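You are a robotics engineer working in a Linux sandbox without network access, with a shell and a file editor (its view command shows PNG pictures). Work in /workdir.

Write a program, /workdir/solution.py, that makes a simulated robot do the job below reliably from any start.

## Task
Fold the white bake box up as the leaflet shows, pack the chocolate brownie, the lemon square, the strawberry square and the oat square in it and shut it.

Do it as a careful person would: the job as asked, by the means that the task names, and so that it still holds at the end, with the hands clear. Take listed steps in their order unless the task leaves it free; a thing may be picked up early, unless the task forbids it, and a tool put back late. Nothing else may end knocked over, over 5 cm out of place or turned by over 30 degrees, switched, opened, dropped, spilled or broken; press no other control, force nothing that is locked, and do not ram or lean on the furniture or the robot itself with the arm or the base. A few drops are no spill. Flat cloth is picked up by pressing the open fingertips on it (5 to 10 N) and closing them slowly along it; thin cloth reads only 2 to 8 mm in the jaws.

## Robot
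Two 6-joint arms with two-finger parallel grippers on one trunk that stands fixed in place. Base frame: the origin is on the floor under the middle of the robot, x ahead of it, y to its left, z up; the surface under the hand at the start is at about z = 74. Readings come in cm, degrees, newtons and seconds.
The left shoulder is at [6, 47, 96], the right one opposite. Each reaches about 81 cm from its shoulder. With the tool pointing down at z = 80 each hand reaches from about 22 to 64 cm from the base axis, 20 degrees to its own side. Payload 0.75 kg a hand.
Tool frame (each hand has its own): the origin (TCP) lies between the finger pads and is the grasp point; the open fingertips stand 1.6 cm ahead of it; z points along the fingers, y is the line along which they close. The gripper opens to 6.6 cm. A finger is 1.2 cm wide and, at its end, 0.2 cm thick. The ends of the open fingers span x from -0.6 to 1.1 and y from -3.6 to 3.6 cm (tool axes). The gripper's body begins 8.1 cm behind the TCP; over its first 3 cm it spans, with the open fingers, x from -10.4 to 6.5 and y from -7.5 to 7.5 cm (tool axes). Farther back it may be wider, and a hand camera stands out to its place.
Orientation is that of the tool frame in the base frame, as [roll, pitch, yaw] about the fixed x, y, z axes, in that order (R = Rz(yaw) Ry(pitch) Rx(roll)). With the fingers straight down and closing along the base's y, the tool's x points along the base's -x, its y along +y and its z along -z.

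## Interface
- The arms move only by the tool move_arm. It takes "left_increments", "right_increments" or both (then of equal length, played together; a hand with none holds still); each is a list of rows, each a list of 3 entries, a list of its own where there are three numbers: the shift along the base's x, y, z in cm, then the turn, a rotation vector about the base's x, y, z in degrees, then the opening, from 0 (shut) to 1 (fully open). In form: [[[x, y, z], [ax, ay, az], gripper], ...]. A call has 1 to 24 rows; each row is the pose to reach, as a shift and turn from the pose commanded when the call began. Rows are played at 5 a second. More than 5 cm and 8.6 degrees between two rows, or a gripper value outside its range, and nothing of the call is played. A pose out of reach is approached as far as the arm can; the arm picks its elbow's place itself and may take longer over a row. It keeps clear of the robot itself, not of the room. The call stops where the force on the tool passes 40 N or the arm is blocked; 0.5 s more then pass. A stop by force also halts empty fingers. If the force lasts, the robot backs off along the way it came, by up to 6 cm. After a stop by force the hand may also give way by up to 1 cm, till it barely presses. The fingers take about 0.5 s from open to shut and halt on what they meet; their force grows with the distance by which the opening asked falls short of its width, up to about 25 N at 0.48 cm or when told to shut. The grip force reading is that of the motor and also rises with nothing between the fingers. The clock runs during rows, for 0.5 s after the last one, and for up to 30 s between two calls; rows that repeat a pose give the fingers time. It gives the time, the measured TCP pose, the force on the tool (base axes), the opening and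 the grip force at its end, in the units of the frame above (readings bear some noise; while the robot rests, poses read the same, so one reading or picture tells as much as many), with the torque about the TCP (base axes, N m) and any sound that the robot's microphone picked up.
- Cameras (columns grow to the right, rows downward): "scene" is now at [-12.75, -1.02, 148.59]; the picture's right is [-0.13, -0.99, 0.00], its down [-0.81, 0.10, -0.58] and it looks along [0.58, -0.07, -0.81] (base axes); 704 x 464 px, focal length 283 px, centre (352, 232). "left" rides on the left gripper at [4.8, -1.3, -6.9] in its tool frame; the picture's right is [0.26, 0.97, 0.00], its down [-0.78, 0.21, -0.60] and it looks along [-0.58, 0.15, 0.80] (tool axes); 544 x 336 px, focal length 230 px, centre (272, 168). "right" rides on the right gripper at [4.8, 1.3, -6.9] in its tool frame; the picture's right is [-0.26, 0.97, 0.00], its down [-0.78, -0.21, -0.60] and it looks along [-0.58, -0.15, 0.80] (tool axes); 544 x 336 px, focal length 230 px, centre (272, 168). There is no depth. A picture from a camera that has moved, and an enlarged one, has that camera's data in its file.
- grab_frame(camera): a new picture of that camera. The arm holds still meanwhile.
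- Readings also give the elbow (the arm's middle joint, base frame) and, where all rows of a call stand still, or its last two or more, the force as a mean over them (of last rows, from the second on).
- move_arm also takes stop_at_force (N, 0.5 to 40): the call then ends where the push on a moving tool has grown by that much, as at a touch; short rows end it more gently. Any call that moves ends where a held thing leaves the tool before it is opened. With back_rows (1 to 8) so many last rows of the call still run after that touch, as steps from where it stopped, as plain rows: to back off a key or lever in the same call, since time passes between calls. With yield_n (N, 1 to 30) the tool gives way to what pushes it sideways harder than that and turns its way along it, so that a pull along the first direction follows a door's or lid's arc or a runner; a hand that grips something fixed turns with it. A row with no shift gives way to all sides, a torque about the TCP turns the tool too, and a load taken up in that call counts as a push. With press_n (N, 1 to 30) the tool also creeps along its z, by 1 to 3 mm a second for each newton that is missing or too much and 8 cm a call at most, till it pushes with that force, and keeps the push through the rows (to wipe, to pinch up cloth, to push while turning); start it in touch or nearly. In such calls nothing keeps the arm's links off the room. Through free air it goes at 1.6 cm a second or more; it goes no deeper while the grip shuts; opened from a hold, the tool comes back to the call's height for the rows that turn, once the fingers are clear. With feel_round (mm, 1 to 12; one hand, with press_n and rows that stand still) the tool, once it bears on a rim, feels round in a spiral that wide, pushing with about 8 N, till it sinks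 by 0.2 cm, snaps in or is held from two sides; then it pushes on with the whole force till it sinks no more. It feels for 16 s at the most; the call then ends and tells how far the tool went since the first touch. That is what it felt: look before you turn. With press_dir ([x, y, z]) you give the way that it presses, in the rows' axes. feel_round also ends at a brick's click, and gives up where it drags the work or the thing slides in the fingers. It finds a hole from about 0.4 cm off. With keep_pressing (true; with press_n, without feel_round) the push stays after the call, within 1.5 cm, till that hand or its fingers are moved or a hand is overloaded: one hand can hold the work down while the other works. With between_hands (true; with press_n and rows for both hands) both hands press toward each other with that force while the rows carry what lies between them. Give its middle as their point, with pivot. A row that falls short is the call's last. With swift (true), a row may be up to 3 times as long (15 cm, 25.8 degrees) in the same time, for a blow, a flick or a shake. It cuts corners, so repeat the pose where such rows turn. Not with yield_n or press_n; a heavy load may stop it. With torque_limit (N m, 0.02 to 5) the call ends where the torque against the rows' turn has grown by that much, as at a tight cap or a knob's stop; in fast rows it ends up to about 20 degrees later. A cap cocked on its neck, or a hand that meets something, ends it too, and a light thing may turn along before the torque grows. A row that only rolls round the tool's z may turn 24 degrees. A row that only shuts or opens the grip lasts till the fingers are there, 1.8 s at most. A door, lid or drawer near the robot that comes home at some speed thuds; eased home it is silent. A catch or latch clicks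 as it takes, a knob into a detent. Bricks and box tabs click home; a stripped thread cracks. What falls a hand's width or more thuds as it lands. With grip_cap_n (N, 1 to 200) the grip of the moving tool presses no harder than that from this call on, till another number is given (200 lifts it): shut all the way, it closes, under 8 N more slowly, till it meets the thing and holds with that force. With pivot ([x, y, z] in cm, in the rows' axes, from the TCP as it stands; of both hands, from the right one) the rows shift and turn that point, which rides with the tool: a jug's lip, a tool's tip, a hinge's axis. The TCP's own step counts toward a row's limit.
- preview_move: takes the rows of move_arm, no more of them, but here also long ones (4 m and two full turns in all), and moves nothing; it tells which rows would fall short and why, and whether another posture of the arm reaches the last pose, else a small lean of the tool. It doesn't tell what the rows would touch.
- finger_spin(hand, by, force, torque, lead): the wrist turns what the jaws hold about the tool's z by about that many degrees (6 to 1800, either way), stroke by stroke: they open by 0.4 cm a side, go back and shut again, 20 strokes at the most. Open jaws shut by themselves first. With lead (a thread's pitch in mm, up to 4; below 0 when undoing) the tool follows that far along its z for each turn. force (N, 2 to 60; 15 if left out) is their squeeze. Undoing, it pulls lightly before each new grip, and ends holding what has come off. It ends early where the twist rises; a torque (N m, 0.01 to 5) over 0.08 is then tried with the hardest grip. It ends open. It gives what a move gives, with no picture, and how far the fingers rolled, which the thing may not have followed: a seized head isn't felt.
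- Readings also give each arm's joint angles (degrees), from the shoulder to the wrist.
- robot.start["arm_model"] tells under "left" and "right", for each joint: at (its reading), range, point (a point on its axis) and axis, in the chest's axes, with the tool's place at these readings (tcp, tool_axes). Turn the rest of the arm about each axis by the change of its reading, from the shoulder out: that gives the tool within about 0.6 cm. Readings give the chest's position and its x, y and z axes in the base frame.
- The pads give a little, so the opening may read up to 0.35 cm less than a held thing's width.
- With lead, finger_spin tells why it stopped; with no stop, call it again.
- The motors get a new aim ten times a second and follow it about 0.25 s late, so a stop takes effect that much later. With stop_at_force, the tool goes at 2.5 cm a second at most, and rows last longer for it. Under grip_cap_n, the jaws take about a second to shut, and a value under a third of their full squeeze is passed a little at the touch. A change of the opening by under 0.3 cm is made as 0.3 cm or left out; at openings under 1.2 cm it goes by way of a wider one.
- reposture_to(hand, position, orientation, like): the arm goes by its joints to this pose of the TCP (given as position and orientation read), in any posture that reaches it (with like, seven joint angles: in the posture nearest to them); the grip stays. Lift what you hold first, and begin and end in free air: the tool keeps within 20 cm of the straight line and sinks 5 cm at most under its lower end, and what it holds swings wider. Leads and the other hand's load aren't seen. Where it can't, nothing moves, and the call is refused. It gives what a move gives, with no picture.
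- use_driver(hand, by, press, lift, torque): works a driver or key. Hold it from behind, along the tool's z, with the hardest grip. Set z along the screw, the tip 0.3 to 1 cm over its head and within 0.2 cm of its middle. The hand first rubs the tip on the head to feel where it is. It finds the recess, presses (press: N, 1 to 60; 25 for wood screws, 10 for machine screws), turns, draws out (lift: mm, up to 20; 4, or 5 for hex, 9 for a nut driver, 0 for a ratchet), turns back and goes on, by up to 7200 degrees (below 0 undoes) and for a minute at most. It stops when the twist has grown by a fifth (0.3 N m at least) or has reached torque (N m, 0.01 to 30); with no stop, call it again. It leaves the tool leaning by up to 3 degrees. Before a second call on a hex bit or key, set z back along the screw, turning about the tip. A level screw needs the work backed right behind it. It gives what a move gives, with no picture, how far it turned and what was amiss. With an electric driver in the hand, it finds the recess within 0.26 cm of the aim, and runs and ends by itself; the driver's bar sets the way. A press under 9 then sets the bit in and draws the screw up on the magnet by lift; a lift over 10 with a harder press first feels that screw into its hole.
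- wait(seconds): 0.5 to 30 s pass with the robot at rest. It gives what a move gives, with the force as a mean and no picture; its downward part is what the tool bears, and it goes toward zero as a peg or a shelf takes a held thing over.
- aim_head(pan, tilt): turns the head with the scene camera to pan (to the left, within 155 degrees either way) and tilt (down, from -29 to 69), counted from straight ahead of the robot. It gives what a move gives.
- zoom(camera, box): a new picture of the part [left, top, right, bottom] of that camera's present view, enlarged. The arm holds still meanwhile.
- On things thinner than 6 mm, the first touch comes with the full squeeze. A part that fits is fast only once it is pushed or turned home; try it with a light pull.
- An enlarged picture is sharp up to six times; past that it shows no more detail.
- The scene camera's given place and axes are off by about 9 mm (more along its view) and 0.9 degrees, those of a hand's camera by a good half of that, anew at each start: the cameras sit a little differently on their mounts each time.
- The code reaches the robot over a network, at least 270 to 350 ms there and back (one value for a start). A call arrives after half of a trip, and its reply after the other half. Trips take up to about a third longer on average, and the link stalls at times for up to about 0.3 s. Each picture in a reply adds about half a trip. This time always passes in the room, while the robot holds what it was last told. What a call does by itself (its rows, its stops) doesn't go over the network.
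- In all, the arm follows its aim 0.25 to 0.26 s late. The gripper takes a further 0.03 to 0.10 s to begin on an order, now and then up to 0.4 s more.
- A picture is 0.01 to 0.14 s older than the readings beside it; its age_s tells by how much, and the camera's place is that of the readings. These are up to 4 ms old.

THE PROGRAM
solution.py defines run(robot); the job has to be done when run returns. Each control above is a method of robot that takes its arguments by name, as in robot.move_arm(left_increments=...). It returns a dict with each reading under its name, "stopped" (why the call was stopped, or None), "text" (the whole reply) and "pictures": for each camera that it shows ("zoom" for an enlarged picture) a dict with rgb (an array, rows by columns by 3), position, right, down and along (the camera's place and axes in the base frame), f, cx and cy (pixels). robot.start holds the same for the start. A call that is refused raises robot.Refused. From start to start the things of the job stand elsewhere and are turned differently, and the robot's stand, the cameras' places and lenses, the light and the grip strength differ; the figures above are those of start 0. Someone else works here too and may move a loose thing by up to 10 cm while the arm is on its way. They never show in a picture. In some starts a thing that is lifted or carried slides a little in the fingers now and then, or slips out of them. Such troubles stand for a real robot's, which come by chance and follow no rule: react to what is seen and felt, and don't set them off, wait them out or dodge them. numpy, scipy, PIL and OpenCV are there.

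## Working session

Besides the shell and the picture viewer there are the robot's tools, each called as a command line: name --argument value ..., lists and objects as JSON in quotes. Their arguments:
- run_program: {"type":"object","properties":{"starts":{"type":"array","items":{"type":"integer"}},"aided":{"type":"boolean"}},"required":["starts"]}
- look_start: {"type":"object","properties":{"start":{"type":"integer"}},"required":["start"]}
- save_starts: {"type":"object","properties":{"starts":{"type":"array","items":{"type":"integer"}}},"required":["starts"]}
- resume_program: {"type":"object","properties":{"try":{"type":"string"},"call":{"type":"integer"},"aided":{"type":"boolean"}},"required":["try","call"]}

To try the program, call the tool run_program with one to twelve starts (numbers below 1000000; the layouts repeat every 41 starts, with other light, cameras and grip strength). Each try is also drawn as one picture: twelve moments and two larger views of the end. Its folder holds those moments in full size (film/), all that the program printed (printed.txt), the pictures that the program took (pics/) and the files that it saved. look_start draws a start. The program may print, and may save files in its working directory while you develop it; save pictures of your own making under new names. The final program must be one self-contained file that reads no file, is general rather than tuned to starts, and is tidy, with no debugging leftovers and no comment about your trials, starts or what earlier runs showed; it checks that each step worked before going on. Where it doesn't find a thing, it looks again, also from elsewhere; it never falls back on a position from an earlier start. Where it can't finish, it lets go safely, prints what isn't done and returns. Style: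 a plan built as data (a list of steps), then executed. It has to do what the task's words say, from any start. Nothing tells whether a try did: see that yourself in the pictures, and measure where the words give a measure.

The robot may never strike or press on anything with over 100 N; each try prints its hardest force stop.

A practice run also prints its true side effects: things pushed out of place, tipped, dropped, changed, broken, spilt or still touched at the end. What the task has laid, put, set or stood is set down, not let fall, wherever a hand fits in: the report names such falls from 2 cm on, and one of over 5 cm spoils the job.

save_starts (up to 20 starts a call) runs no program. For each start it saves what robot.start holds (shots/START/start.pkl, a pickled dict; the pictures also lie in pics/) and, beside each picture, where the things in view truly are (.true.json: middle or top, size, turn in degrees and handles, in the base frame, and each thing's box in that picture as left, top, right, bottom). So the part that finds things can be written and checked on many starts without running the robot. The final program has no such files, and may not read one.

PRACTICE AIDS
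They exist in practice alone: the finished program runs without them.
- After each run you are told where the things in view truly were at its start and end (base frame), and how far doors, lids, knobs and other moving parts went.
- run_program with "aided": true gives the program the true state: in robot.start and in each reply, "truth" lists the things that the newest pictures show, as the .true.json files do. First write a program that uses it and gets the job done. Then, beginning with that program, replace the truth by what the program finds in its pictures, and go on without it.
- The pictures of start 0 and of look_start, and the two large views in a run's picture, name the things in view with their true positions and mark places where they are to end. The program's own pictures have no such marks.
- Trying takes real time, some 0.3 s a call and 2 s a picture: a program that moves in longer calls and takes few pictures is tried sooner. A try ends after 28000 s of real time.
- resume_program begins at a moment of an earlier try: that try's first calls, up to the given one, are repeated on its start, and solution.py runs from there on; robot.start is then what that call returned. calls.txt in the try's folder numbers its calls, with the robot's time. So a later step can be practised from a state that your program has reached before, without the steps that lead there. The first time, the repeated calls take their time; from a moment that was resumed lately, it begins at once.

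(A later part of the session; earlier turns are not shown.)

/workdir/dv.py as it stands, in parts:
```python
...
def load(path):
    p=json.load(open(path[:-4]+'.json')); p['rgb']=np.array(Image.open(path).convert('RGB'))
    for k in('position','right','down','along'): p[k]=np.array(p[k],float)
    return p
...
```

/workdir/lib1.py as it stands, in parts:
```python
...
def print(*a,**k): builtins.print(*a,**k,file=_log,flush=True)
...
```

```bash
cd /workdir; cat src/f_fold.py src/g_lid.py src/dev.py util.py roll.py main.py
```

```text
# --------------------------------------------------------------------------
# Folding
# --------------------------------------------------------------------------

def best_closing(hand, along, poses_for):
    """Of the two ways round that the fingers can close along a line, the one that suits the arm."""
    return max((along, -along), key=lambda c: min(slack(hand, pose) for pose in poses_for(c)))


def sine(degrees):
    return np.sin(np.radians(degrees))


def cosine(degrees):
    return np.cos(np.radians(degrees))


@dataclass
class Lever:
    """One finger stands on the box a little inside a crease; the other bears on the panel beyond it.

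    While the hand rolls over the standing finger, the panel's edge clings to the other one's pad.
    Once the panel stands steeply enough to the pad, it slides, and closing the fingers folds it on.
    """
    middle: np.ndarray    # of the crease
    out: np.ndarray
    length: float
    start: float
    inset: float
    side: int = 1         # which finger stands
    skew: float = 0.0     # how far the hand leans along the crease, to keep its wrist bent
    SLIDES = 55

    def clinging(self, roll):
        rise = sine(self.start) + self.inset / self.length * sine(roll)
        return max(self.start, roll + np.degrees(np.arcsin(min(sine(self.SLIDES + 1), rise))))

    def farthest(self, roll):
        if self.clinging(roll) - roll < self.SLIDES:
            return self.clinging(roll)
        return roll + np.degrees(np.arccos(max(-1.0, (0.45 - self.inset * cosine(roll)) / self.length)))

    def flattening(self, angle):
        """The roll at which the free fingertip bears on a panel that is folded far over."""
        radius = self.length - 1.35
        return bearing([self.inset + radius * cosine(angle), radius * sine(angle) - CARD / 2 * cosine(angle)])

    def width(self, roll, angle):
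        """The opening that holds the panel at an angle."""
        if angle - roll < 90:
            return self.inset * cosine(roll) + self.length * cosine(angle - roll) + CARD / 2 * sine(angle - roll)
        return (self.inset * sine(angle) + CARD / 2) / sine(angle - roll)

    def pose(self, roll, angle=None, press=0.0):
        """The hand at a roll, open or holding the panel at an angle."""
        raised = CARD / 2 + 0.2 * sine(max(roll, 0)) + 0.6 * sine(abs(self.skew)) * cosine(roll)
        R = leaning(-self.out, roll) @ turn(self.out, self.skew) @ pointing_down(-self.side * self.out)
        pose = Pose(self.middle - self.out * self.inset + UP * raised, R, side=self.side, push=-press * UP)
        if angle is None:
            return pose
        width = min(FULL_GAP, self.width(roll, angle))
        return pose.but(width=width, gap=width - 1.3 * (angle - roll < self.SLIDES))


def lever_for(bench, crease, edge_panel, edge, side=1, skew=0.0):
    panel = PANELS[crease]
    middle, out = bench.at(*panel.crease[:2], CARD / 2), bench.way(*panel.out[:2])
    chord = bench.on(edge_panel, edge)[0] - middle
    reach, rise = chord @ out, chord[2]
    inset = min(4.6, FULL_GAP - 0.45 - max(reach, 0) - 0.04 * rise)
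    return Lever(middle, out, np.hypot(reach, rise), bearing([reach, rise]), inset, side, skew)


def widest_roll(bench, hand, lever, crease, goal):
    """How far the hand can roll before the arm runs out of reach or the gripper meets the box."""
    for roll in range(42, 14, -2):
        poses = [lever.pose(0), lever.pose(roll / 2), lever.pose(roll, min(goal, lever.farthest(roll)))]
        if min(slack(hand, pose) for pose in poses) > 3 and bench.clearance(hand, poses[-1], [crease]) > 0.3:
            break
    return roll


def stroke(bench, hand, crease, edge_panel, edge, goal, tilt=-3.0):
    """Lever a panel toward an angle."""
    arm = bench.arms[hand]
    options = [lever_for(bench, crease, edge_panel, edge, side, skew) for skew in (0, -5, 5, -10, 10, -14, 14)
               for side in (-1, 1)]
    rolls = range(0, 17 if options[0].start < 4 else 41, 8)
    lever = max(options, key=lambda option: min(6, *(slack(hand, option.pose(roll)) for roll in rolls)))
    bench.travel(hand, lever.pose(0).shifted(UP * 7))
    bench.check(hand)
    lever = lever_for(bench, crease, edge_panel, edge, lever.side, lever.skew)
    roll, first = widest_roll(bench, hand, lever, crease, goal), min(0.0, 0.15 * lever.start + tilt)
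    wanted = np.interp(lever.start, [10, 45], [26, 19])
    stand = lever.pose(first)
    bench.move(hand, stand.shifted(UP * 1.5), stand.shifted(UP * 0.8), step=2, hold=2)
    bench.home_in(hand, 0.25)
    bench.move(hand, stand.shifted(UP * 0.1), lever.pose(first, press=wanted + 3), step=0.9, hold=2)
    miss = (arm.now(lever.side).tip - stand.tip) * [1, 1, 0]
    lever.inset -= miss @ lever.out
    lever.middle += miss - lever.out * (miss @ lever.out)

    def press():
        return np.clip(-arm.wanted.push[2] + 0.7 * (wanted - arm.force[2]), wanted - 6, wanted + 14)

    with suppress(Trouble):
        bench.move(hand, lever.pose(first, lever.start, press()), jaw=0.4, hold=4, grip_cap_n=13)
        for reached in np.linspace(0, roll, 5)[1:]:
            angle = min(goal, lever.clinging(reached))
            bench.move(hand, lever.pose(reached, angle, press()), spin=3, jaw=0.3, hold=0,
                       grip_cap_n=18 if lever.start < 4 else 9)
            if lever.start < 12 and arm.width < lever.width(reached, angle) - 1.1:
                break
        state(bench, f'{AB(crease)} k{lever.skew} {lever.start:.0f} r{reached:.0f} {angle:.0f} w{lever.width(reached, angle):.2f}', hand)
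        if goal > 150 and lever.inset > lever.length + 0.2 and angle > 80:
            def roll_at(a):
                return min(reached, np.interp(a, [angle, 135], [reached, lever.flattening(135)]), lever.flattening(max(a, 135)))

            path = [lever.pose(roll_at(a), a, 32) for a in np.linspace(angle, goal, 10)]
            for part in (path[:4], path[4:7], path[7:]):
                bench.move(hand, *part, spin=4, jaw=0.5, hold=1, grip_cap_n=14)
                state(bench, ' flat w%.2f' % part[-1].opening, hand)
            bench.move(hand, *[pose.but(push=-15 * UP) for pose in path[::-2]], spin=6, jaw=0.9, hold=0)
        else:
            last = min(goal, lever.farthest(reached), reached + 108)
            while angle + 1 < last and arm.width < lever.width(reached, angle) + 0.35:
                angle = min(angle + 20, last)
                bench.move(hand, lever.pose(reached, angle, press() + 6), jaw=0.35, hold=2, grip_cap_n=14)
                state(bench, f' to {angle:.0f} w{lever.width(reached, angle):.2f}', hand)
    with suppress(Trouble):
        reached = np.degrees(np.arcsin(arm.now().R[:, 2] @ lever.out))
        eased = lever.pose(reached, press=9).but(gap=arm.width + 0.3)
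        bench.move(hand, eased, eased, lever.pose(0.7 * reached, press=9), lever.pose(2, press=6), jaw=0.45, hold=0)
    bench.move(hand, lever.pose(2).shifted(UP * 0.8), lever.pose(0).shifted(UP * 7))


def hands_apart(poses):
    """The gap between the two arms in these poses."""
    a, b = (arm_spheres(hand, posture(hand, pose), pose.opening) for hand, pose in poses.items())
    return (np.linalg.norm(a[:, None, :3] - b[:, :3], axis=2) - a[:, None, 3] - b[:, 3]).min()


def other(hand):
    return "left" if hand == "right" else "right"


def holding_pose(bench, hand, spot, others):
    """How a hand best presses both fingertips on a flat spot while the other goes through some poses."""
    def merit(pose):
        return min(slack(hand, pose) / 3, bench.clearance(hand, pose), 4,
                   *(hands_apart({hand: pose, other(hand): working}) for working in others))

    poses = []
    for lean in (15, 25, 35, 42):
        for toward in map(heading, SIDE[hand] * np.arange(60, 151, 15)):
            for s in (-1, 1):
                R = leaning(toward, lean) @ pointing_down(s * np.cross(UP, toward))
                poses.append(Pose(spot + UP * (CARD + 0.6 * sine(lean)), R))
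    best = max(poses, key=merit)
    log('holder', merit(best), best.R[:, 2], best.R[:, 0])
    return best


def hold_down(bench, hand, pose, force=22):
    bench.travel(hand, pose.shifted(UP * 4))
    bench.move(hand, pose.shifted(UP * 0.3), pose.but(push=-force * UP), step=1.2, hold=2)


def let_go(bench, hand):
    pose = bench.arms[hand].wanted.but(push=np.zeros(3))
    bench.move(hand, pose.shifted(UP * 0.6), pose.shifted(UP * 6), step=2)
    bench.travel(hand, REST[hand])


def flank(R, direction, height):
    """How far a finger stands out from its pad's middle in a direction, at a height over its tip."""
    x, y, _ = abs(direction @ R)
    return x * (0.6 + 0.25 * height) + y * (0.2 + 0.38 * height)


def sweep_poses(bench, name, R, angles):
    """The shut fingers, upright, as they push a panel that hangs on a flat one through these angles."""
    panel, poses = PANELS[name], []
    middle, out = bench.at(*panel.crease[:2], CARD / 2), bench.way(*panel.out[:2])
    for angle in angles:
        top = panel.length * sine(angle)
        z = top - 1.1 * sine(max(90, angle))
        at_face = (z * cosine(angle) + CARD / 2) / sine(angle) + flank(R, out, 0)
        at_edge = panel.length * cosine(angle) + CARD / 2 * sine(angle) + flank(R, out, top - z)
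        poses.append(Pose(middle + out * max(at_face, at_edge) + UP * z, R, 0.0))
    return poses


def sweep(bench, name, R, goal, force):
    start, out = bench.sight.fold(name), bench.way(*PANELS[name].out[:2])
    poses = sweep_poses(bench, name, R, [start, *np.linspace(start + 15, goal, 11)])
    low = min(1.4, poses[0].tip[2] - TABLE - 0.7) * (start < 65)
    before = poses[0].shifted(out * (0.8 + 0.38 * low) - UP * low)
    bench.travel("left", before.shifted(UP * 3))
    bench.move("left", before, hold=2)
    bench.home_in("left", 0.3)
    bench.move("left", *poses[1:6], hold=0)
    bench.move("left", *poses[6:], poses[-1].but(push=-force * (out * sine(goal) - UP * cosine(goal))), hold=3)
    back = sweep_poses(bench, name, R, np.linspace(goal, 70, 7))
    bench.move("left", *back, back[-1].shifted(out * 0.5 + UP * 4))


def touching(bench, name, spot, folds, R, side):
    """A finger (or both, shut: side 0) as it bears on a panel's outer face, its tip over a spot of the panel."""
    point, axes = bench.on(name, [*spot, 0], folds)
    local = finger_edges(side) @ R.T @ axes
    over = PANELS[name].beyond(local + [*spot, 0]) <= 0
    return Pose(point - axes[:, 2] * (local[over, 2].max() + CARD / 2), R, FULL_GAP * abs(side), side)


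def ear_poses(bench, name, angles, pinch):
    """A finger takes an ear round its crease.

    At first that is the outer finger, low down, where it hardly bends the side wall. To pinch, it is the
    inner one, and the outer one backs the side wall up.
    """
    panel = PANELS[name]
    sign, wall = int(np.sign(panel.crease[0])), min(bench.sight.fold(panel.parent), 84)
    inward, poses = bench.way(-sign, 0), []
    for angle in angles:
        radius = np.interp(angle, [0, 90], [3.8, 3.2 if pinch else 2.4])
        spot = (sign * (10.4 if pinch else 9.4), panel.crease[1] + panel.out[1] * radius)
        folds = {name: angle, panel.parent: wall}
        pose = touching(bench, name, spot, folds, pointing_down(sign * inward), sign if pinch else -sign)
        if pinch:
            behind = bench.on(panel.parent, [sign * 13, panel.crease[1], -CARD / 2], folds)[0]
            pose.gap = min(FULL_GAP, (pose.tip - behind) @ inward + np.interp(angle, [70, 95, 115], [1.5, 0.6, 0]))
        poses.append(pose)
    return poses


def fold_ear(bench, name, goal):
    start = bench.sight.fold(name)
    pinch = start > 35
    goal = goal if pinch else 105
    poses = ear_poses(bench, name, np.linspace(start, goal, 11), pinch)
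    before = poses[0].shifted(-1.3 * bench.on(name, PANELS[name].crease)[1][:, 2] * [1, 1, 0])
    bench.travel("left", before.shifted(UP * 5))
    bench.move("left", before, step=1.5, hold=2)
    bench.home_in("left", 0.3)
    bench.move("left", *poses[:6], jaw=0.6, hold=0, grip_cap_n=15)
    bench.move("left", *poses[6:], jaw=0.6, hold=2, grip_cap_n=15)
    back = ear_poses(bench, name, np.linspace(goal, 0.59 * goal - 22, 5), pinch)
    bench.move("left", *back, back[-1].shifted(UP * 5), jaw=0.8)


def pinch(bench, name, inset, gap):
    """Close the upright fingers on a wall, with the inner one standing on the floor."""
    levers = [replace(lever_for(bench, name, name, PANELS[name].crease, side), inset=inset) for side in (-1, 1)]
    lever = max(levers, key=lambda option: slack("left", option.pose(0)))
    stand = lever.pose(0, press=12)
    bench.travel("left", lever.pose(0).shifted(UP * 9))
    bench.move("left", lever.pose(0).shifted(UP * 0.8), hold=2)
    bench.home_in("left")
    bench.move("left", stand, step=1.5)
    bench.move("left", stand.but(gap=gap), jaw=0.4, hold=3, grip_cap_n=9)
    state(bench, ' pinch', 'left'); peek(bench,'pinch',bench.at(0,-8,6),8,None)
    bench.move("left", stand, lever.pose(0).shifted(UP * 0.8), lever.pose(0).shifted(UP * 9), jaw=0.6)


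# --------------------------------------------------------------------------
# The lid
# --------------------------------------------------------------------------

LID_ARC = [(-5, 5 + 16.4 * cosine(a) - 0.7 * sine(a), 0.15 + 16.4 * sine(a) + 0.7 * cosine(a)) for a in range(0, 61, 12)]
LID_DESCENT = [(5, 10.2, 13.3), (-5, 6.2, 11.0), (5, 4.3, 8.0), (-5, 3.3, 5.5), (3, 2.3, 3.6), (0, 1.2, 3.8), (0, 0.3, 3.8)]


def behind_lid(bench, x, y, z, gap=0.0, lean=51.0, upper=True):
    """The left hand, leaning away from the box, with a fingertip at (y, z) from the back wall's crease."""
    R = leaning(bench.way(0, 1), lean) @ pointing_down(bench.way(0, 1))
    return Pose(bench.at(x, PANELS["back wall"].crease[1] + y, z), R, gap, -1 if upper else 1)


def raise_back(bench):
    """The right hand holds the floor down; the left scoops the lid up and slides down it to the back wall."""
    path = [behind_lid(bench, *at) for at in [(-5, 23.5, 0.85)] + LID_ARC + LID_DESCENT]
    hold_down(bench, "right", holding_pose(bench, "right", bench.at(0, -1), path[-3:]), 24)
    state(bench, 'held', 'right')
    bench.travel("left", path[0].shifted(UP * 5))
    bench.move("left", path[0], hold=2)
    bench.home_in("left", 0.3)
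    for pose in path[1:]:
        bench.move("left", pose, step=1.5, hold=0); state(bench, 'arc', 'left')
    bench.move("left", path[-1].but(push=2 * bench.way(0, -1)), hold=3); state(bench, 'up', 'left')
    peek(bench, 'up', bench.at(0, 8, 8), 20, None)
    bench.move("left", behind_lid(bench, 0, 4, 3), step=1.5); state(bench, 'back', 'left')
    bench.move("left", behind_lid(bench, 0, 18, 3), behind_lid(bench, 0, 24, 10), step=2); state(bench, 'back', 'left')
    bench.travel("left", REST["left"])
    let_go(bench, "right")

import pickle, builtins, os
np.set_printoptions(precision=2,suppress=True,linewidth=170)
_log=open('log.txt','w')
def log(*a,**k): builtins.print(*a,**k,file=_log,flush=True)
class Spy:
    def __init__(s,robot,n=0): s.r=robot; s.n=n; s.start=robot.start; s.Refused=robot.Refused; s.truth={}; s.note(robot.start)
    def note(s,r):
        for t in r.get('truth',[]): s.truth[t['name'].replace('white bake box','').strip() or 'box']=t
    def __getattr__(s,k):
        def f(**a):
            r=getattr(s.r,k)(**a); s.n+=k!='preview_move'; s.note(r)
            ex=[l for l in r['text'].split('\n') if not l.startswith(('time','left_','right_','chest','head','left joints','right joints'))]
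            ex=[l for l in ex if not l.startswith('stops so far')]
            if ex and k not in('grab_frame','zoom'): log('  !!',s.n,' '.join(ex)[:200])
            return r
        return f
AB=lambda k:''.join(w[0] for w in k.split()) if k!='lid' else k
def tangles(B): return {k:t['now'] for k,t in B.rig.robot.truth.items() if 'now' in t}
def state(B,tag='',h=None):
    T=B.rig.robot.truth; b=T.get('box'); s=''
    if h:
        a=B.arms[h]; n=a.now(a.wanted.side); RB=B.axes()
        f=lambda v,p:','.join('%.*f'%(p,x) for x in v); s='tip %s e %s w%.2f g%.0f F%s'%(f((n.tip-B.at(0,0))@RB,1),f((n.tcp-a.wanted.tcp)@RB,1),a.width,a.grip,f(np.array(B.rig.reply[h+'_ft_force'])@RB,0))
    if b: s+=' box %s%s'%(','.join('%.1f'%x for x in np.r_[b['centre'][:2],b['yaw']]-B.sight.place),' z%.1f t%d'%(b['centre'][2],b['tilt']) if b['tilt'] or b['centre'][2]>74.25 else '')
    now={AB(k):round(v) for k,v in tangles(B).items()}; old=getattr(B,'_old',{}); B._old=now
    log(B.rig.robot.n,tag,s,' '.join('%s=%d'%(k,v) for k,v in now.items() if v!=old.get(k,0)))
def cheat(B,place=False):
    if MOCK: return
    for k,v in tangles(B).items(): B.sight.expect_fold(k,v,.3)
def save(B,name):
    r=B.rig.robot; B.rig.robot=None; rep=B.rig.reply; B.rig.reply={k:v for k,v in rep.items() if k!='pictures'}
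    D=dict(B={k:v for k,v in vars(B).items() if k not in('rig','sight','arms','overview','last_shot') and not callable(v)},sight=vars(B.sight),arms={h:{k:(vars(v) if k=='wanted' else v) for k,v in vars(a).items() if k!='sight'} for h,a in B.arms.items()},overview=vars(B.overview),n=r.n,truth=r.truth)
    pickle.dump(D,open(name+'.pkl','wb')); B.rig.robot=r; log('SAVED',name,'call',r.n)
def jt(B,h):
    a=B.arms[h]; tcp,R,ax,pt=chain(h,a.q_read); r=B.rig.reply
    return -(np.cross(ax,(tcp-pt)/100)@r[h+'_ft_force']+ax@r[h+'_torque'])
def restore(B,path):
    D=pickle.load(open('/workdir/runs/'+path+'.pkl','rb')); vars(B).update(D['B']); vars(B.sight).update(D['sight'])
    for h,a in D['arms'].items(): 
        if a['trim'].shape[0]==3: t=a['trim']; a['trim']=np.array([t[2]-t[0],t[2]+t[0]])/2; a['direction']=a['direction']*1.
        a.pop('side_force',0); a.setdefault('extra',np.zeros(6)); vars(B.arms[h]).update(a); B.arms[h].wanted=Pose(**a['wanted'])
    B.overview=Shot.__new__(Shot); vars(B.overview).update(D['overview']); B.rig.robot.n=D['n']; B.rig.robot.truth={**D['truth'],**B.rig.robot.truth}
def observe(B,tip,toward,lean=35,h='right'):
    R=leaning(-toward,lean)@pointing_down(np.cross(UP,toward)*1.0)
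    if (R[:,0]@toward)>0: R=leaning(-toward,lean)@pointing_down(-np.cross(UP,toward))
    B.travel(h,Pose(np.array(tip,float),R),14)
def peek(B,name,target,size=5,h='right'):
    L=vars(Spy).get('L') or {}; Spy.L=L
    if h and h not in L: L[h]=B.rig.shot(h)
    lens=L[h] if h else B.overview
    if h: lens.arms={k:(a.q_read,a.width) for k,a in B.arms.items()}
    R,p=B.sight.camera(lens); s=(target-p)@R; uv=lens.pixels(s); W,H=lens.grey.shape[::-1]; hw=min(W/2,size*lens.f/s[2]); half=np.array([hw,hw*H/W]); uv=np.clip(uv,half,[W,H]-half)
    im=B.rig.robot.zoom(camera=h or 'scene',box=[*(uv-half),*(uv+half)])['pictures']['zoom']['rgb'].copy()
    cv2.putText(im,name,(4,22),0,.8,(0,255,0),2); B._pk=getattr(B,'_pk',0)+1; cv2.imwrite('pk%02d.png'%B._pk,im[...,::-1])
def keep(B,tag,h=None):
    shot=B.rig.shot(h) if h else B.rig.close_up(B.overview,B.corners())
    os.makedirs('keep',exist_ok=True)
    pickle.dump(dict(shot={k:v for k,v in vars(shot).items() if k not in('grey','blocked')},x=B.sight.x,P=B.sight.P,truth=B.rig.robot.truth),open('keep/%03d_%s_%s.pkl'%(B.rig.robot.n,tag,h),'wb'))
def sync(B,s=.7): cheat(B); B.sight.expect_place(B.sight.place,s)
def run(robot):
    B=Bench(Spy(robot))
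    try: main(B)
    except Exception:
        import traceback; log(' | '.join(l.strip()[-90:] for l in traceback.format_exc().split('\n') if 'File' in l or not l.startswith(' '))[-500:])
        if os.getcwd()=='/tmp/mock': raise
        state(B,'crash')
JR=[]
_play=Rig.play
def _p(s,arms,rows,o):
    try: _play(s,arms,rows,o)
    finally:
        for a in arms:
            tcp,R,ax,pt=chain(a.hand,a.q_read); r=s.reply; h=a.hand
            JR.append(dict(n=s.robot.n,h=h,q=a.q_read,qc=inverse(h,*a.command,a.q_read),t=-(np.cross(ax,(tcp-pt)/100)@r[h+'_ft_force']+ax@r[h+'_torque']),d=a.direction,push=a.wanted.push,g=gravity_torques(h,a.q),trim=a.trim.copy()))
        pickle.dump(JR,open('jr.pkl','wb'))
Rig.play=_p
MOCK=os.getcwd()=='/tmp/mock'
def _check(B,h):
    if MOCK: return
    shot=B.rig.shot(h); os.makedirs('keep',exist_ok=True)
    pickle.dump(dict(shot={k:v for k,v in vars(shot).items() if k not in('grey','blocked')},x=B.sight.x.copy(),P=B.sight.P.copy(),truth=dict(B.rig.robot.truth)),open('keep/%03d_%s.pkl'%(B.rig.robot.n,h),'wb'))
    cheat(B); b=B.rig.robot.truth.get('box')
    if b and hasattr(B,'gauge'): B.sight.expect_place(np.r_[b['centre'][:2],b['yaw']]+B.gauge,.15)
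    else: B.sight.expect_place(B.sight.place,.6)
    ok=B.sight.see(shot)
    if not ok: log('  look failed',shot.found)
Bench.check=_check
def gauge(B):
    b=B.rig.robot.truth.get('box'); B.gauge=(B.sight.place-np.r_[b['centre'][:2],b['yaw']])*[1,1,0] if b else np.zeros(3)

def crease(B,h,name,ep,edge,target,tries=7,goal=None):
    for k in range(tries):
        stroke(B,h,name,ep,np.array([*edge,0.]),goal or (target+7)/.59,-3)
        B.check(h); a=lever_for(B,name,ep,np.array([*edge,0.])).start; state(B,' rest %.0f'%a)
        if os.getcwd()=='/tmp/mock': break
        if a>target-4: break
    else: raise Trouble('crease '+name)
def again(B,h,*p,**k):
    for i in range(3):
        try: return B.move(h,*p,**k)
        except Trouble as e:
            if 'held thing' not in str(e): raise
def bring(B,goal):
    for k in range(3):
        B.slide('left',np.array(goal,float),(0,11.4),24); B.check(None); state(B,'place %s'%B.sight.place)
        if abs(B.sight.place[2]-goal[2])<4 and np.linalg.norm(B.sight.place[:2]-goal[:2])<1.5: break
def rolling(B,lean,outer,inner=None,gap=FULL_GAP,x=-1.5,tilt=12):
    """outer=(y,z) of the outer tip from the front crease."""
    R=leaning(B.way(-1,0),tilt)@leaning(B.way(0,-1),lean)@pointing_down(B.way(0,1))
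    return Pose(B.at(x,-8.65+outer[0],outer[1]),R,gap,-1)
def roll_poses(B):
    fw=B.sight.fold('front wall'); out={}
    def face(a,r,off=0): return (-r*cosine(a)-(CARD/2+off)*sine(a),CARD/2+r*sine(a)-(CARD/2+off)*cosine(a))
    out['before']=[rolling(B,30,face(fw-3,4.0,1.2))]
    out['raise']=[rolling(B,30,face(a,4.0,.2*cosine(a))) for a in np.linspace(fw,89,6)]
    for tot,wt,lean,r in ((178,6,30,3.7),(195,7,28,3.7),(212,9,22,3.9),(226,12,12,4.3)):
        p,ax=B.on('inner wall',np.array([0,-14.25-r,-CARD/2]),{'front wall':89,'wall top':wt,'inner wall':tot-89-wt})
        _,y,z=(p-B.at(0,-8.65))@B.axes(); w=(y+.35)/cosine(lean)
        out[tot]=[rolling(B,lean,(-.35,z-w*sine(lean)),gap=w)]
    out['down']=[rolling(B,0,(-.35,1.0),gap=w-.2)]
    return out
def presser(B,spot):
    right=B.arms['right'].wanted; poses=[]
    for lean in (20,30,40):
        for t in range(30,121,15):
            for r in range(0,360,45):
                poses.append(Pose(spot,leaning(heading(t),lean)@pointing_down(heading(r)),0.))
    merit=lambda p:min(slack('left',p)/3,hands_apart({'left':p,'right':right}),hands_apart({'left':p.shifted(-p.R[:,2]*5),'right':right}))
    best=max(poses,key=merit); log('presser',merit(best),best.R[:,2],best.R[:,0]); return best
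def roll(B):
    h='right'; arm=B.arms[h]; P=roll_poses(B)
    hold=holding_pose(B,'left',B.at(0,1),[p[-1] for p in P.values()])
    hold_down(B,'left',hold,18)
    B.travel(h,P['before'][0].shifted(UP*6+B.way(0,-2))); B.check(h); P=roll_poses(B)
    B.move(h,P['before'][0],hold=2); B.home_in(h,.25)
    for k,p in P.items():
        B.move(h,*p,step=.6,jaw=.4,spin=3,hold=2,grip_cap_n=15); state(B,str(k),h)
    save(B,'down')
    last=p[-1]
    for g in (2.4,1.6):
        B.move(h,last.but(gap=g),jaw=.3,hold=2,grip_cap_n=15); state(B,'gap',h)
    last=last.but(gap=0,width=1.0).shifted(B.way(0,.15))
    B.move(h,last,hold=5,grip_cap_n=12); state(B,'squeezed 12',h); peek(B,'sq',B.at(0,-8,3),9,None)
    B.move(h,last,hold=5,grip_cap_n=200); state(B,'squeezed',h)
    B.move(h,last.but(gap=1.3,width=None),hold=3,grip_cap_n=200); state(B,'eased',h)
    pose=B.arms['left'].wanted.but(push=np.zeros(3)); B.move('left',pose.shifted(UP*.6),pose.shifted(UP*9+B.way(0,4)))
    save(B,'eased')
    pr=presser(B,B.at(6,-8.2,5.6)); L='left'
    B.travel(L,pr.shifted(-pr.R[:,2]*12)); B.move(L,pr.shifted(-pr.R[:,2]*2+UP*.7),pr.shifted(UP*.7),hold=2); B.home_in(L); state(B,'over',L); peek(B,'over',B.at(0,-8,3),9,None)
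    for f in (5,10,15,20,27):
        B.move(L,pr.shifted(-UP*.3).but(push=-f*UP),hold=3); state(B,'press %d'%f,L)
    peek(B,'pr',B.at(0,-8,3),9,None)
    B.move(L,pr.shifted(UP*1),pr.shifted(-pr.R[:,2]*8),hold=2); state(B,'off',L)
    B.move(h,last.but(gap=5,width=None).shifted(B.way(0,-1.5)),hold=2); state(B,'open',h); peek(B,'op',B.at(0,-8,3),9,None)
    save(B,'rolled')
def main(B):
    restore(B,'073_start4/creased')
    raise_back(B); B.check(None); state(B,'raised'); peek(B,'rest',B.at(0,12,4),22,None)
    save(B,'raised')
```

```bash
cd /workdir; cat src/c_sight.py
```

```text
# --------------------------------------------------------------------------
# Seeing the box
# --------------------------------------------------------------------------

FINGER_HULL = [(1.7, (-0.6, 0.9), (-0.1, 0.3)), (-3.8, (-1.9, 2.2), (-0.2, 2.3)), (-6.0, (-2.5, 2.6), (-1.0, 3.6))]


def sample(image, uv):
    if not uv.size:
        return np.zeros(uv.shape[:-1] + image.shape[2:], image.dtype)
    rows = np.float32(uv).reshape(len(uv), -1, 2)
    values = cv2.remap(image, rows[..., 0], rows[..., 1], cv2.INTER_LINEAR, borderMode=cv2.BORDER_REPLICATE)
    return values.reshape(uv.shape[:-1] + image.shape[2:])


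class Shot:
    """A picture, with its camera and with the arms as they stood."""

    def __init__(self, picture, hand, arms):
        self.hand, self.rgb = hand, picture["rgb"]
        self.f, self.centre = picture["f"], np.array([picture["cx"], picture["cy"]]) - 0.5
        self.R = Rotation.from_matrix(np.transpose([picture["right"], picture["down"], picture["along"]])).as_matrix()
        self.p = np.array(picture["position"], float)
        self.arms = {name: (arm.q_read, arm.width) for name, arm in arms.items()}
        grey = cv2.GaussianBlur(self.rgb.astype(np.float32).mean(2), (0, 0), 0.8)
        self.grey = grey / np.float32(np.percentile(grey, 95))
        self.blocked = np.zeros(grey.shape, np.uint8)
        if hand:
            tcp, R = forward(hand, arms[hand].q_read)
            self.R, self.p = R.T @ self.R, (self.p - tcp) @ R

    def pixels(self, seen):
        """Where points that are given in the camera's frame lie in the picture."""
        return seen[..., :2] / np.maximum(seen[..., 2:], 0.5) * self.f + self.centre

    def rays(self, every):
        """The directions of a grid of pixels in the camera's frame."""
        v, u = np.mgrid[:self.grey.shape[0]:every, :self.grey.shape[1]:every] + (every - 1) / 2
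        return unit(np.dstack([u - self.centre[0], v - self.centre[1], np.full(u.shape, self.f)]))

    def clear(self, uv):
        inside = (uv > 2).all(-1) & (uv < np.array(self.grey.shape[::-1]) - 3).all(-1)
        return inside & (sample(self.blocked, uv) == 0)


class Sight:
    """One estimate, with its uncertainty, of the arms' and cameras' errors and of the box's place and folds.

    Each arm has six joint offsets and a turn and shift of its camera; the scene camera has a turn and shift.
    """
    PART = {"left": slice(0, 12), "right": slice(12, 24), "scene": slice(24, 30), "place": slice(30, 33),
            "folds": slice(33, 33 + len(PANELS))}
    SHAKE = np.array([0.002] * 3 + [0.04] * 3)

    def __init__(self):
        arm = np.r_[np.radians([1, 1, 1, 3, 2, 3]), [0.006] * 3, [0.4] * 3]
        spread = np.r_[arm, arm, [0.012] * 3, [0.8] * 3, 2, 2, 3, [0.01] * len(PANELS)]
        self.x, self.P = np.zeros(len(spread)), np.diag(spread ** 2)

    def offsets(self, hand):
        return self.x[self.PART[hand]][:6]

    @property
    def place(self):
        return self.x[self.PART["place"]].copy()

    @property
    def folds(self):
        return self.x[self.PART["folds"]].copy()

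    def fold(self, name):
        return self.folds[NUMBER[name]]

    def forget(self, index, value, spread):
        self.x[index] = value
        self.P[index], self.P[:, index] = 0, 0
        self.P[index, index] = np.square(spread)

    def expect_place(self, place, spread):
        self.forget(np.r_[self.PART["place"]], place, [spread, spread, 2.5 * spread])

    def expect_fold(self, name, angle, spread):
        self.forget(self.PART["folds"].start + NUMBER[name], angle, spread)

    def camera(self, shot, x=None):
        """The true axes and place of a shot's camera in the base frame."""
        x = self.x if x is None else x
        error = x[self.PART[shot.hand or "scene"]]
        if not shot.hand:
            return rotation(error[:3]) @ shot.R, shot.p + error[3:]
        tcp, R = forward(shot.hand, shot.arms[shot.hand][0] + error[:6])
        return R @ rotation(error[6:9]) @ shot.R, tcp + R @ (shot.p + error[9:])

    def eye(self, shot, x):
        """The same in the box's frame."""
        (R, p), place = self.camera(shot, x), x[self.PART["place"]]
        box = about_z(np.radians(place[2]))
        return box.T @ R, (p - [*place[:2], TABLE]) @ box

    def eye_slopes(self, shot, x):
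        """How the camera's turn, its shift and the folds follow each entry of the estimate."""
        R, p = self.eye(shot, x)
        slopes = np.zeros((6 + len(PANELS), len(x)))
        slopes[6:, self.PART["folds"]] = np.eye(len(PANELS))
        for k in np.r_[self.PART[shot.hand or "scene"], self.PART["place"]]:
            moved, shifted = self.eye(shot, x + 1e-4 * np.eye(len(x))[k])
            slopes[:6, k] = np.r_[(R.T @ moved)[[2, 0, 1], [1, 2, 0]], shifted - p] / 1e-4
        return slopes

    def block_arms(self, shot):
        """Mark the parts of the picture that the robot covers."""
        R, p = self.camera(shot)
        shot.blocked[:] = 0
        for hand, (q, width) in shot.arms.items():
            q = q + self.offsets(hand)
            if hand == shot.hand:
                tcp, axes = forward(hand, q)
                for s in (-1, 1):
                    rings = [[(x, s * (y + width / 2), z) for x in xs for y in ys] for z, xs, ys in FINGER_HULL]
                    for a, b in zip(rings, rings[1:]):
                        seen = (np.linspace(a, b, 6).reshape(-1, 3) @ axes.T + tcp - p) @ R
                        cv2.fillConvexPoly(shot.blocked, cv2.convexHull(np.int32(shot.pixels(seen))), 1)
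                continue
            balls = arm_spheres(hand, q, width)
            seen = (balls[:, :3] - p) @ R
            tangent = np.sqrt(np.maximum((seen ** 2).sum(1) - (balls[:, 3] + 0.7) ** 2, 0))
            shot.blocked |= cv2.resize(np.uint8((shot.rays(4) @ seen.T > tangent).any(2)), shot.grey.shape[::-1])
        shot.blocked = cv2.dilate(shot.blocked, np.ones((11, 11), np.uint8))

    @staticmethod
    def outline(shot, R, p, folds):
        """The cut edges as the camera sees them: points, pixels, outward normals there, and which are in view."""
        frames = panel_frames(folds)
        turns, shifts = frames[0][EDGE_PANEL], frames[1][EDGE_PANEL]
        face = np.sign(((p - shifts) * turns[:, :, 2]).sum(1))
        points = np.einsum("nij,nj->ni", turns, EDGE_POINT + np.outer(face, UP * CARD / 2)) + shifts
        out = np.einsum("nij,nj->ni", turns, EDGE_OUT)
        seen = (points - p) @ R
        uv = shot.pixels(seen)
        normal = unit((shot.pixels(seen + 0.05 * np.cross(out, turns[:, :, 2]) @ R) - uv)[:, ::-1] * [1, -1])
        normal *= np.sign((normal * (shot.pixels(seen + 0.05 * out @ R) - uv)).sum(1))[:, None]
        return points, uv, normal, (seen[:, 2] > 2) & ~hidden_by_panels(points, EDGE_PANEL, p, frames)

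    def rough_fit(self, shot, x):
        """The likeliest of many guesses at where the camera stands to the box."""
        R, p = self.eye(shot, x)
        points, _, normal, shown = self.outline(shot, R, p, x[self.PART["folds"]])
        points, normal, slopes = points[shown], normal[shown], self.eye_slopes(shot, x)[:6]
        spread = slopes @ self.P @ slopes.T + np.diag(self.SHAKE ** 2)
        root, random = np.linalg.cholesky(spread), np.random.default_rng(0)
        pixels_per_cm = shot.f / np.median(np.linalg.norm(points - p, axis=1))
        best = np.zeros(6)
        for scale, blur in ((1.2, 0.5), (0.4, 0.3), (0.15, 0.15)):
            soft = cv2.GaussianBlur(np.minimum(shot.grey, 0.7), (0, 0), max(1.5, blur * pixels_per_cm))
            slope = np.dstack([cv2.Sobel(soft, -1, 1, 0), cv2.Sobel(soft, -1, 0, 1)])
            draws = np.vstack([best, best + scale * random.standard_normal((700, 6))])
            moves = draws @ root.T
            uv = shot.pixels((points - p - moves[:, None, 3:]) @ (R @ rotation(moves[:, :3])))
            score = (np.maximum(-(sample(slope, uv) * normal).sum(-1), 0) * shot.clear(uv)).sum(1)
            best = draws[np.argmax(score * (1 - 0.004 * (draws ** 2).sum(1)))]
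        return x + self.P @ slopes.T @ np.linalg.solve(spread, root @ best)

    def match(self, shot, x, reach):
        """Pair edge points with the steps from light to dark that lie within reach (pixels) of them."""
        _, uv, normal, shown = self.outline(shot, *self.eye(shot, x), x[self.PART["folds"]])
        which = np.flatnonzero(shown & shot.clear(uv))
        uv, normal, steps = uv[which], normal[which], np.arange(-reach - 1, reach + 1.1, 0.5)
        profile = sample(shot.grey, uv[:, None] + steps[:, None] * normal[:, None])
        drop, steps = profile[:, :-4] - profile[:, 4:], steps[2:-2]
        k = np.clip(np.argmax(drop * np.exp(-0.5 * (steps / reach) ** 2), 1), 1, len(steps) - 2)
        a, b, c = (drop[np.arange(len(k)), k + i] for i in (-1, 0, 1))
        offset = steps[k] + 0.5 * np.clip((a - c) / (2 * (a - 2 * b + c) - 1e-9), -1, 1)
        return which, uv + offset[:, None] * normal, normal, np.clip(b / 0.15, 0, 1) ** 2

    def equations(self, shot, x, matched, reach):
        """The normal equations of one shot's matches, and each match's weight."""
        which, targets, normal, strength = matched
        (R, p), folds = self.eye(shot, x), x[self.PART["folds"]]
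        points, (turns, shifts) = self.outline(shot, R, p, folds)[0][which], panel_frames(folds)
        seen = (points - p) @ R
        miss = ((shot.pixels(seen) - targets) * normal).sum(1)
        pull = shot.f / seen[:, 2:] * np.c_[normal, -(normal * seen[:, :2]).sum(1) / seen[:, 2]]
        axes = np.einsum("kij,kj->ki", turns, [panel.axis for panel in PANELS.values()])
        creases = np.einsum("kij,kj->ki", turns, [panel.crease for panel in PANELS.values()]) + shifts
        swing = np.radians(np.cross(axes, points[:, None] - creases)) * CARRIES[EDGE_PANEL[which], :, None]
        J = np.c_[np.cross(pull, seen), -pull @ R.T, np.einsum("ni,nki->nk", pull @ R.T, swing)]
        noise = np.hypot(0.8, 0.04 * np.linalg.norm(pull, axis=1))
        weight = strength / (1 + (miss / (noise * reach / 4)) ** 2) ** 2
        A, b = J.T @ (J * (weight / noise ** 2)[:, None]), J.T @ (weight * miss / noise ** 2)
        shake = self.SHAKE * (1 if shot.hand else 0.05)
        loss = A[:, :6] @ np.linalg.inv(A[:6, :6] + np.diag(shake ** -2))
        slopes = self.eye_slopes(shot, x)
        return slopes.T @ (A - loss @ A[:6]) @ slopes, slopes.T @ (b - loss @ b[:6]), weight

    def refine(self, shots, x):
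        """The estimate that best fits the shots and what is known, its uncertainty, and the last shot's weights."""
        known = np.linalg.inv(self.P)
        for reach in (10, 7, 5, 4, 4):
            matches = [self.match(shot, x, reach) for shot in shots]
            for _ in range(2):
                parts = [self.equations(shot, x, m, reach) for shot, m in zip(shots, matches)]
                total = known + sum(part[0] for part in parts)
                x = x - np.linalg.solve(total, known @ (x - self.x) + sum(part[1] for part in parts))
        return x, np.linalg.inv(total), parts[-1][2]

    def see(self, shot):
        """Take a shot in, if the box is found in it."""
        self.block_arms(shot)
        x, P, weight = self.refine([shot], self.rough_fit(shot, self.x))
        shot.found = (weight > 0.3).sum(), len(weight)
        if (weight > 0.3).sum() < max(25, 0.5 * len(weight)):
            return False
        self.x, self.P = x, (P + P.T) / 2
        return True

    def top_view(self, shot, height, scale, x_range=(10, 90), y_range=(-70, 90)):
        """The picture laid onto a level plane, rows along the base's x, and each pixel's place."""
        R, p = self.camera(shot)
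        x, y = np.meshgrid(np.arange(*x_range, 1 / scale), np.arange(*y_range, 1 / scale), indexing="ij")
        places = np.dstack([x, y, np.full(x.shape, height)])
        uv = shot.pixels((places - p) @ R)
        return sample(shot.rgb, uv).astype(np.float32), shot.clear(uv), places

    def search(self, shot):
        """Find the flat blank anywhere on the table by its light shape on dark ground."""
        self.block_arms(shot)
        rgb, clear, places = self.top_view(shot, TABLE + CARD, 2)
        grey = rgb.min(2)
        light = np.float32(np.clip(3.5 * grey / np.percentile(grey[clear], 97) - 1.75, -0.5, 0.5) * clear)
        best = (-np.inf, None)
        for yaw in range(-90, 91, 2):
            shape = np.zeros((161, 161), np.uint8)
            for panel in PANELS.values():
                corners = panel.outline @ about_z(np.radians(yaw))[:2, :2].T * 2 + 80
                cv2.fillPoly(shape, [np.int32(np.round(corners[:, ::-1]))], 1)
            rim = cv2.dilate(shape, np.ones((9, 9), np.uint8)) - shape
            score = cv2.filter2D(light, -1, np.float32(shape / shape.sum() - rim / rim.sum()),
                                 borderType=cv2.BORDER_CONSTANT)
            at = np.unravel_index(np.argmax(score), score.shape)
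            if score[at] > best[0]:
                best = (score[at], (*places[at][:2], yaw))
        self.expect_place(best[1], 1.0)
```

```bash
cd /workdir; cat ld.py; cat > t10.py <<'E'
import json,glob,numpy as np
for s in range(20):
    T=json.load(open(glob.glob(f'shots/{s}/pics/*scene.true.json')[0]))
    T=T if isinstance(T,list) else T.get('things',T)
    if s==4: print([ {k:v for k,v in t.items() if k!='box'} for t in T if 'bake box' not in t['name']])
    o=[]
    for t in T:
        n=t['name']
        if 'bake box' in n: continue
        c=t.get('centre') or t.get('top'); o.append('%s(%.0f,%.0f,%.0f)'%(n[:3],c[0],c[1],t.get('yaw',0)))
    print(s,' '.join(o))
E
python3 t10.py | cut -c1-1100
```

```text
import pickle,sys,types,numpy as np,os
os.makedirs('/tmp/mock',exist_ok=True); src=open('/workdir/solution.py').read(); os.chdir('/tmp/mock')
M=types.ModuleType('sol'); sys.modules['sol']=M; exec(compile(src,'/workdir/solution.py','exec'),M.__dict__)
globals().update({k:v for k,v in vars(M).items() if not k.startswith('__')})
class R0:
    def __init__(s,n=4): s.start=pickle.load(open(f'/workdir/shots/{n}/start.pkl','rb'))
def bench(place,folds={},n=4):
    B=Bench(R0(n)); B.sight.expect_place(place,.1)
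    for k in PANELS:
        if AB(k) in folds: B.sight.expect_fold(k,folds[AB(k)],.1)
    return B
TRAY=dict(ls=89,rs=89,lfe=88,rfe=88,lbe=91,rbe=91,fw=89,wt=86,iw=93)
0 cho(55,-20,71) lem(47,-17,64) str(40,-13,70) oat(32,-11,66) sla(44,-15,68)
1 cho(33,-25,-16) lem(35,-17,-23) str(38,-10,-17) oat(40,-2,-21) sla(37,-13,-19)
2 cho(64,-17,133) lem(58,-22,126) str(51,-27,132) oat(45,-33,128)
3 cho(39,-22,-13) lem(40,-14,-20) str(44,-7,-14) oat(45,1,-18) sla(42,-10,-16)
[{'name': 'chocolate brownie', 'centre': [54.0, -15.1, 76.2], 'size': [5.0, 5.0, 2.0], 'yaw': -172.0, 'tilt': 0, 'foot_top_z': [75.2, 77.2]}, {'name': 'lemon square', 'centre': [55.6, -23.2, 76.2], 'size': [5.0, 5.0, 2.0], 'yaw': -179.0, 'tilt': 0, 'foot_top_z': [75.2, 77.2]}, {'name': 'strawberry square', 'centre': [55.6, -31.4, 76.2], 'size': [5.0, 5.0, 2.0], 'yaw': -173.0, 'tilt': 0, 'foot_top_z': [75.2, 77.2]}, {'name': 'oat square', 'centre': [57.1, -39.5, 76.2], 'size': [5.0, 5.0, 2.0], 'yaw': -177.0, 'tilt': 0, 'foot_top_z': [75.2, 77.2]}, {'name': 'slate board', 'centre': [55.6, -27.3, 74.6], 'size': [11.0, 33.0, 1.2], 'yaw': -175.0, 'tilt': 0, 'foot_top_z': [74.0, 75.2]}]
4 cho(54,-15,-172) lem(56,-23,-179) str(56,-31,-173) oat(57,-40,-177) sla(56,-27,-175)
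5 cho(31,-41,-74) lem(38,-38,-81) str(47,-37,-75) oat(54,-34,-79) sla(42,-38,-77)
6 cho(29,-32,-80) lem(37,-30,-87) str(45,-30,-81) oat(53,-28,-85) sla(41,-30,-83)
7 cho(36,-18,-144) lem(41,-24,-151) str(45,-31,-145) oat(50,-38,-149) sla(43,-28,-147)
8 cho(62,-30,37) lem(57,-24,30) str(53,-17,36) oat(48,-10,32) sla(55,-20,34)
9 cho(64,-20,61) lem(56,-16,54) str(50,-12,60) oat(42,-8,56) sla(53,-14,58)
10 cho(63,-17,97) lem(55,-19,90) str(47,-18,96) oat(39,-20,92) sla(51,-18,94)
11 cho(35,-19,-115) lem(42,-22,-122) str(49,-27,-116) oat(57,-30,-120) sla(46,-25,-118)
12 cho(42,-23,-71) lem(50,-20,-78) str(58,-18,-72) oat(66,-16,-76) sla(54,-19,-74)
13 cho(29,-18,-96) lem(38,-18,-103) str(45,-20,-97) oat(54,-21,-101) sla(42,-19,-99)
14 cho(49,-18,53) lem(42,-13,46) str(36,-7,52) oat(30,-2,48) sla(39,-10,50)
15 cho(57,-18,96) lem(49,-19,89) str(40,-19,95) oat(32,-20,91) sla(45,-19,93)
16 cho(55,-2,117) lem(47,-6,110) str(40,-9,116) oat(32,-13,112) sla(44,-8,114)
17 cho(43,-15,179) lem(44,-23,172) str(42,-31,178) oat(42,-40,174) sla(43,-27,176)
18 cho(41,-5,-179) lem(42,-13,174) str(40,-21,180) oat(41,-30,176) sla(41,-17,178)
19 cho(44,-12,-154) lem(48,-20,-161) str(50,-28,-155) oat(54,-35,-159) sla(49,-24,-157)
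```

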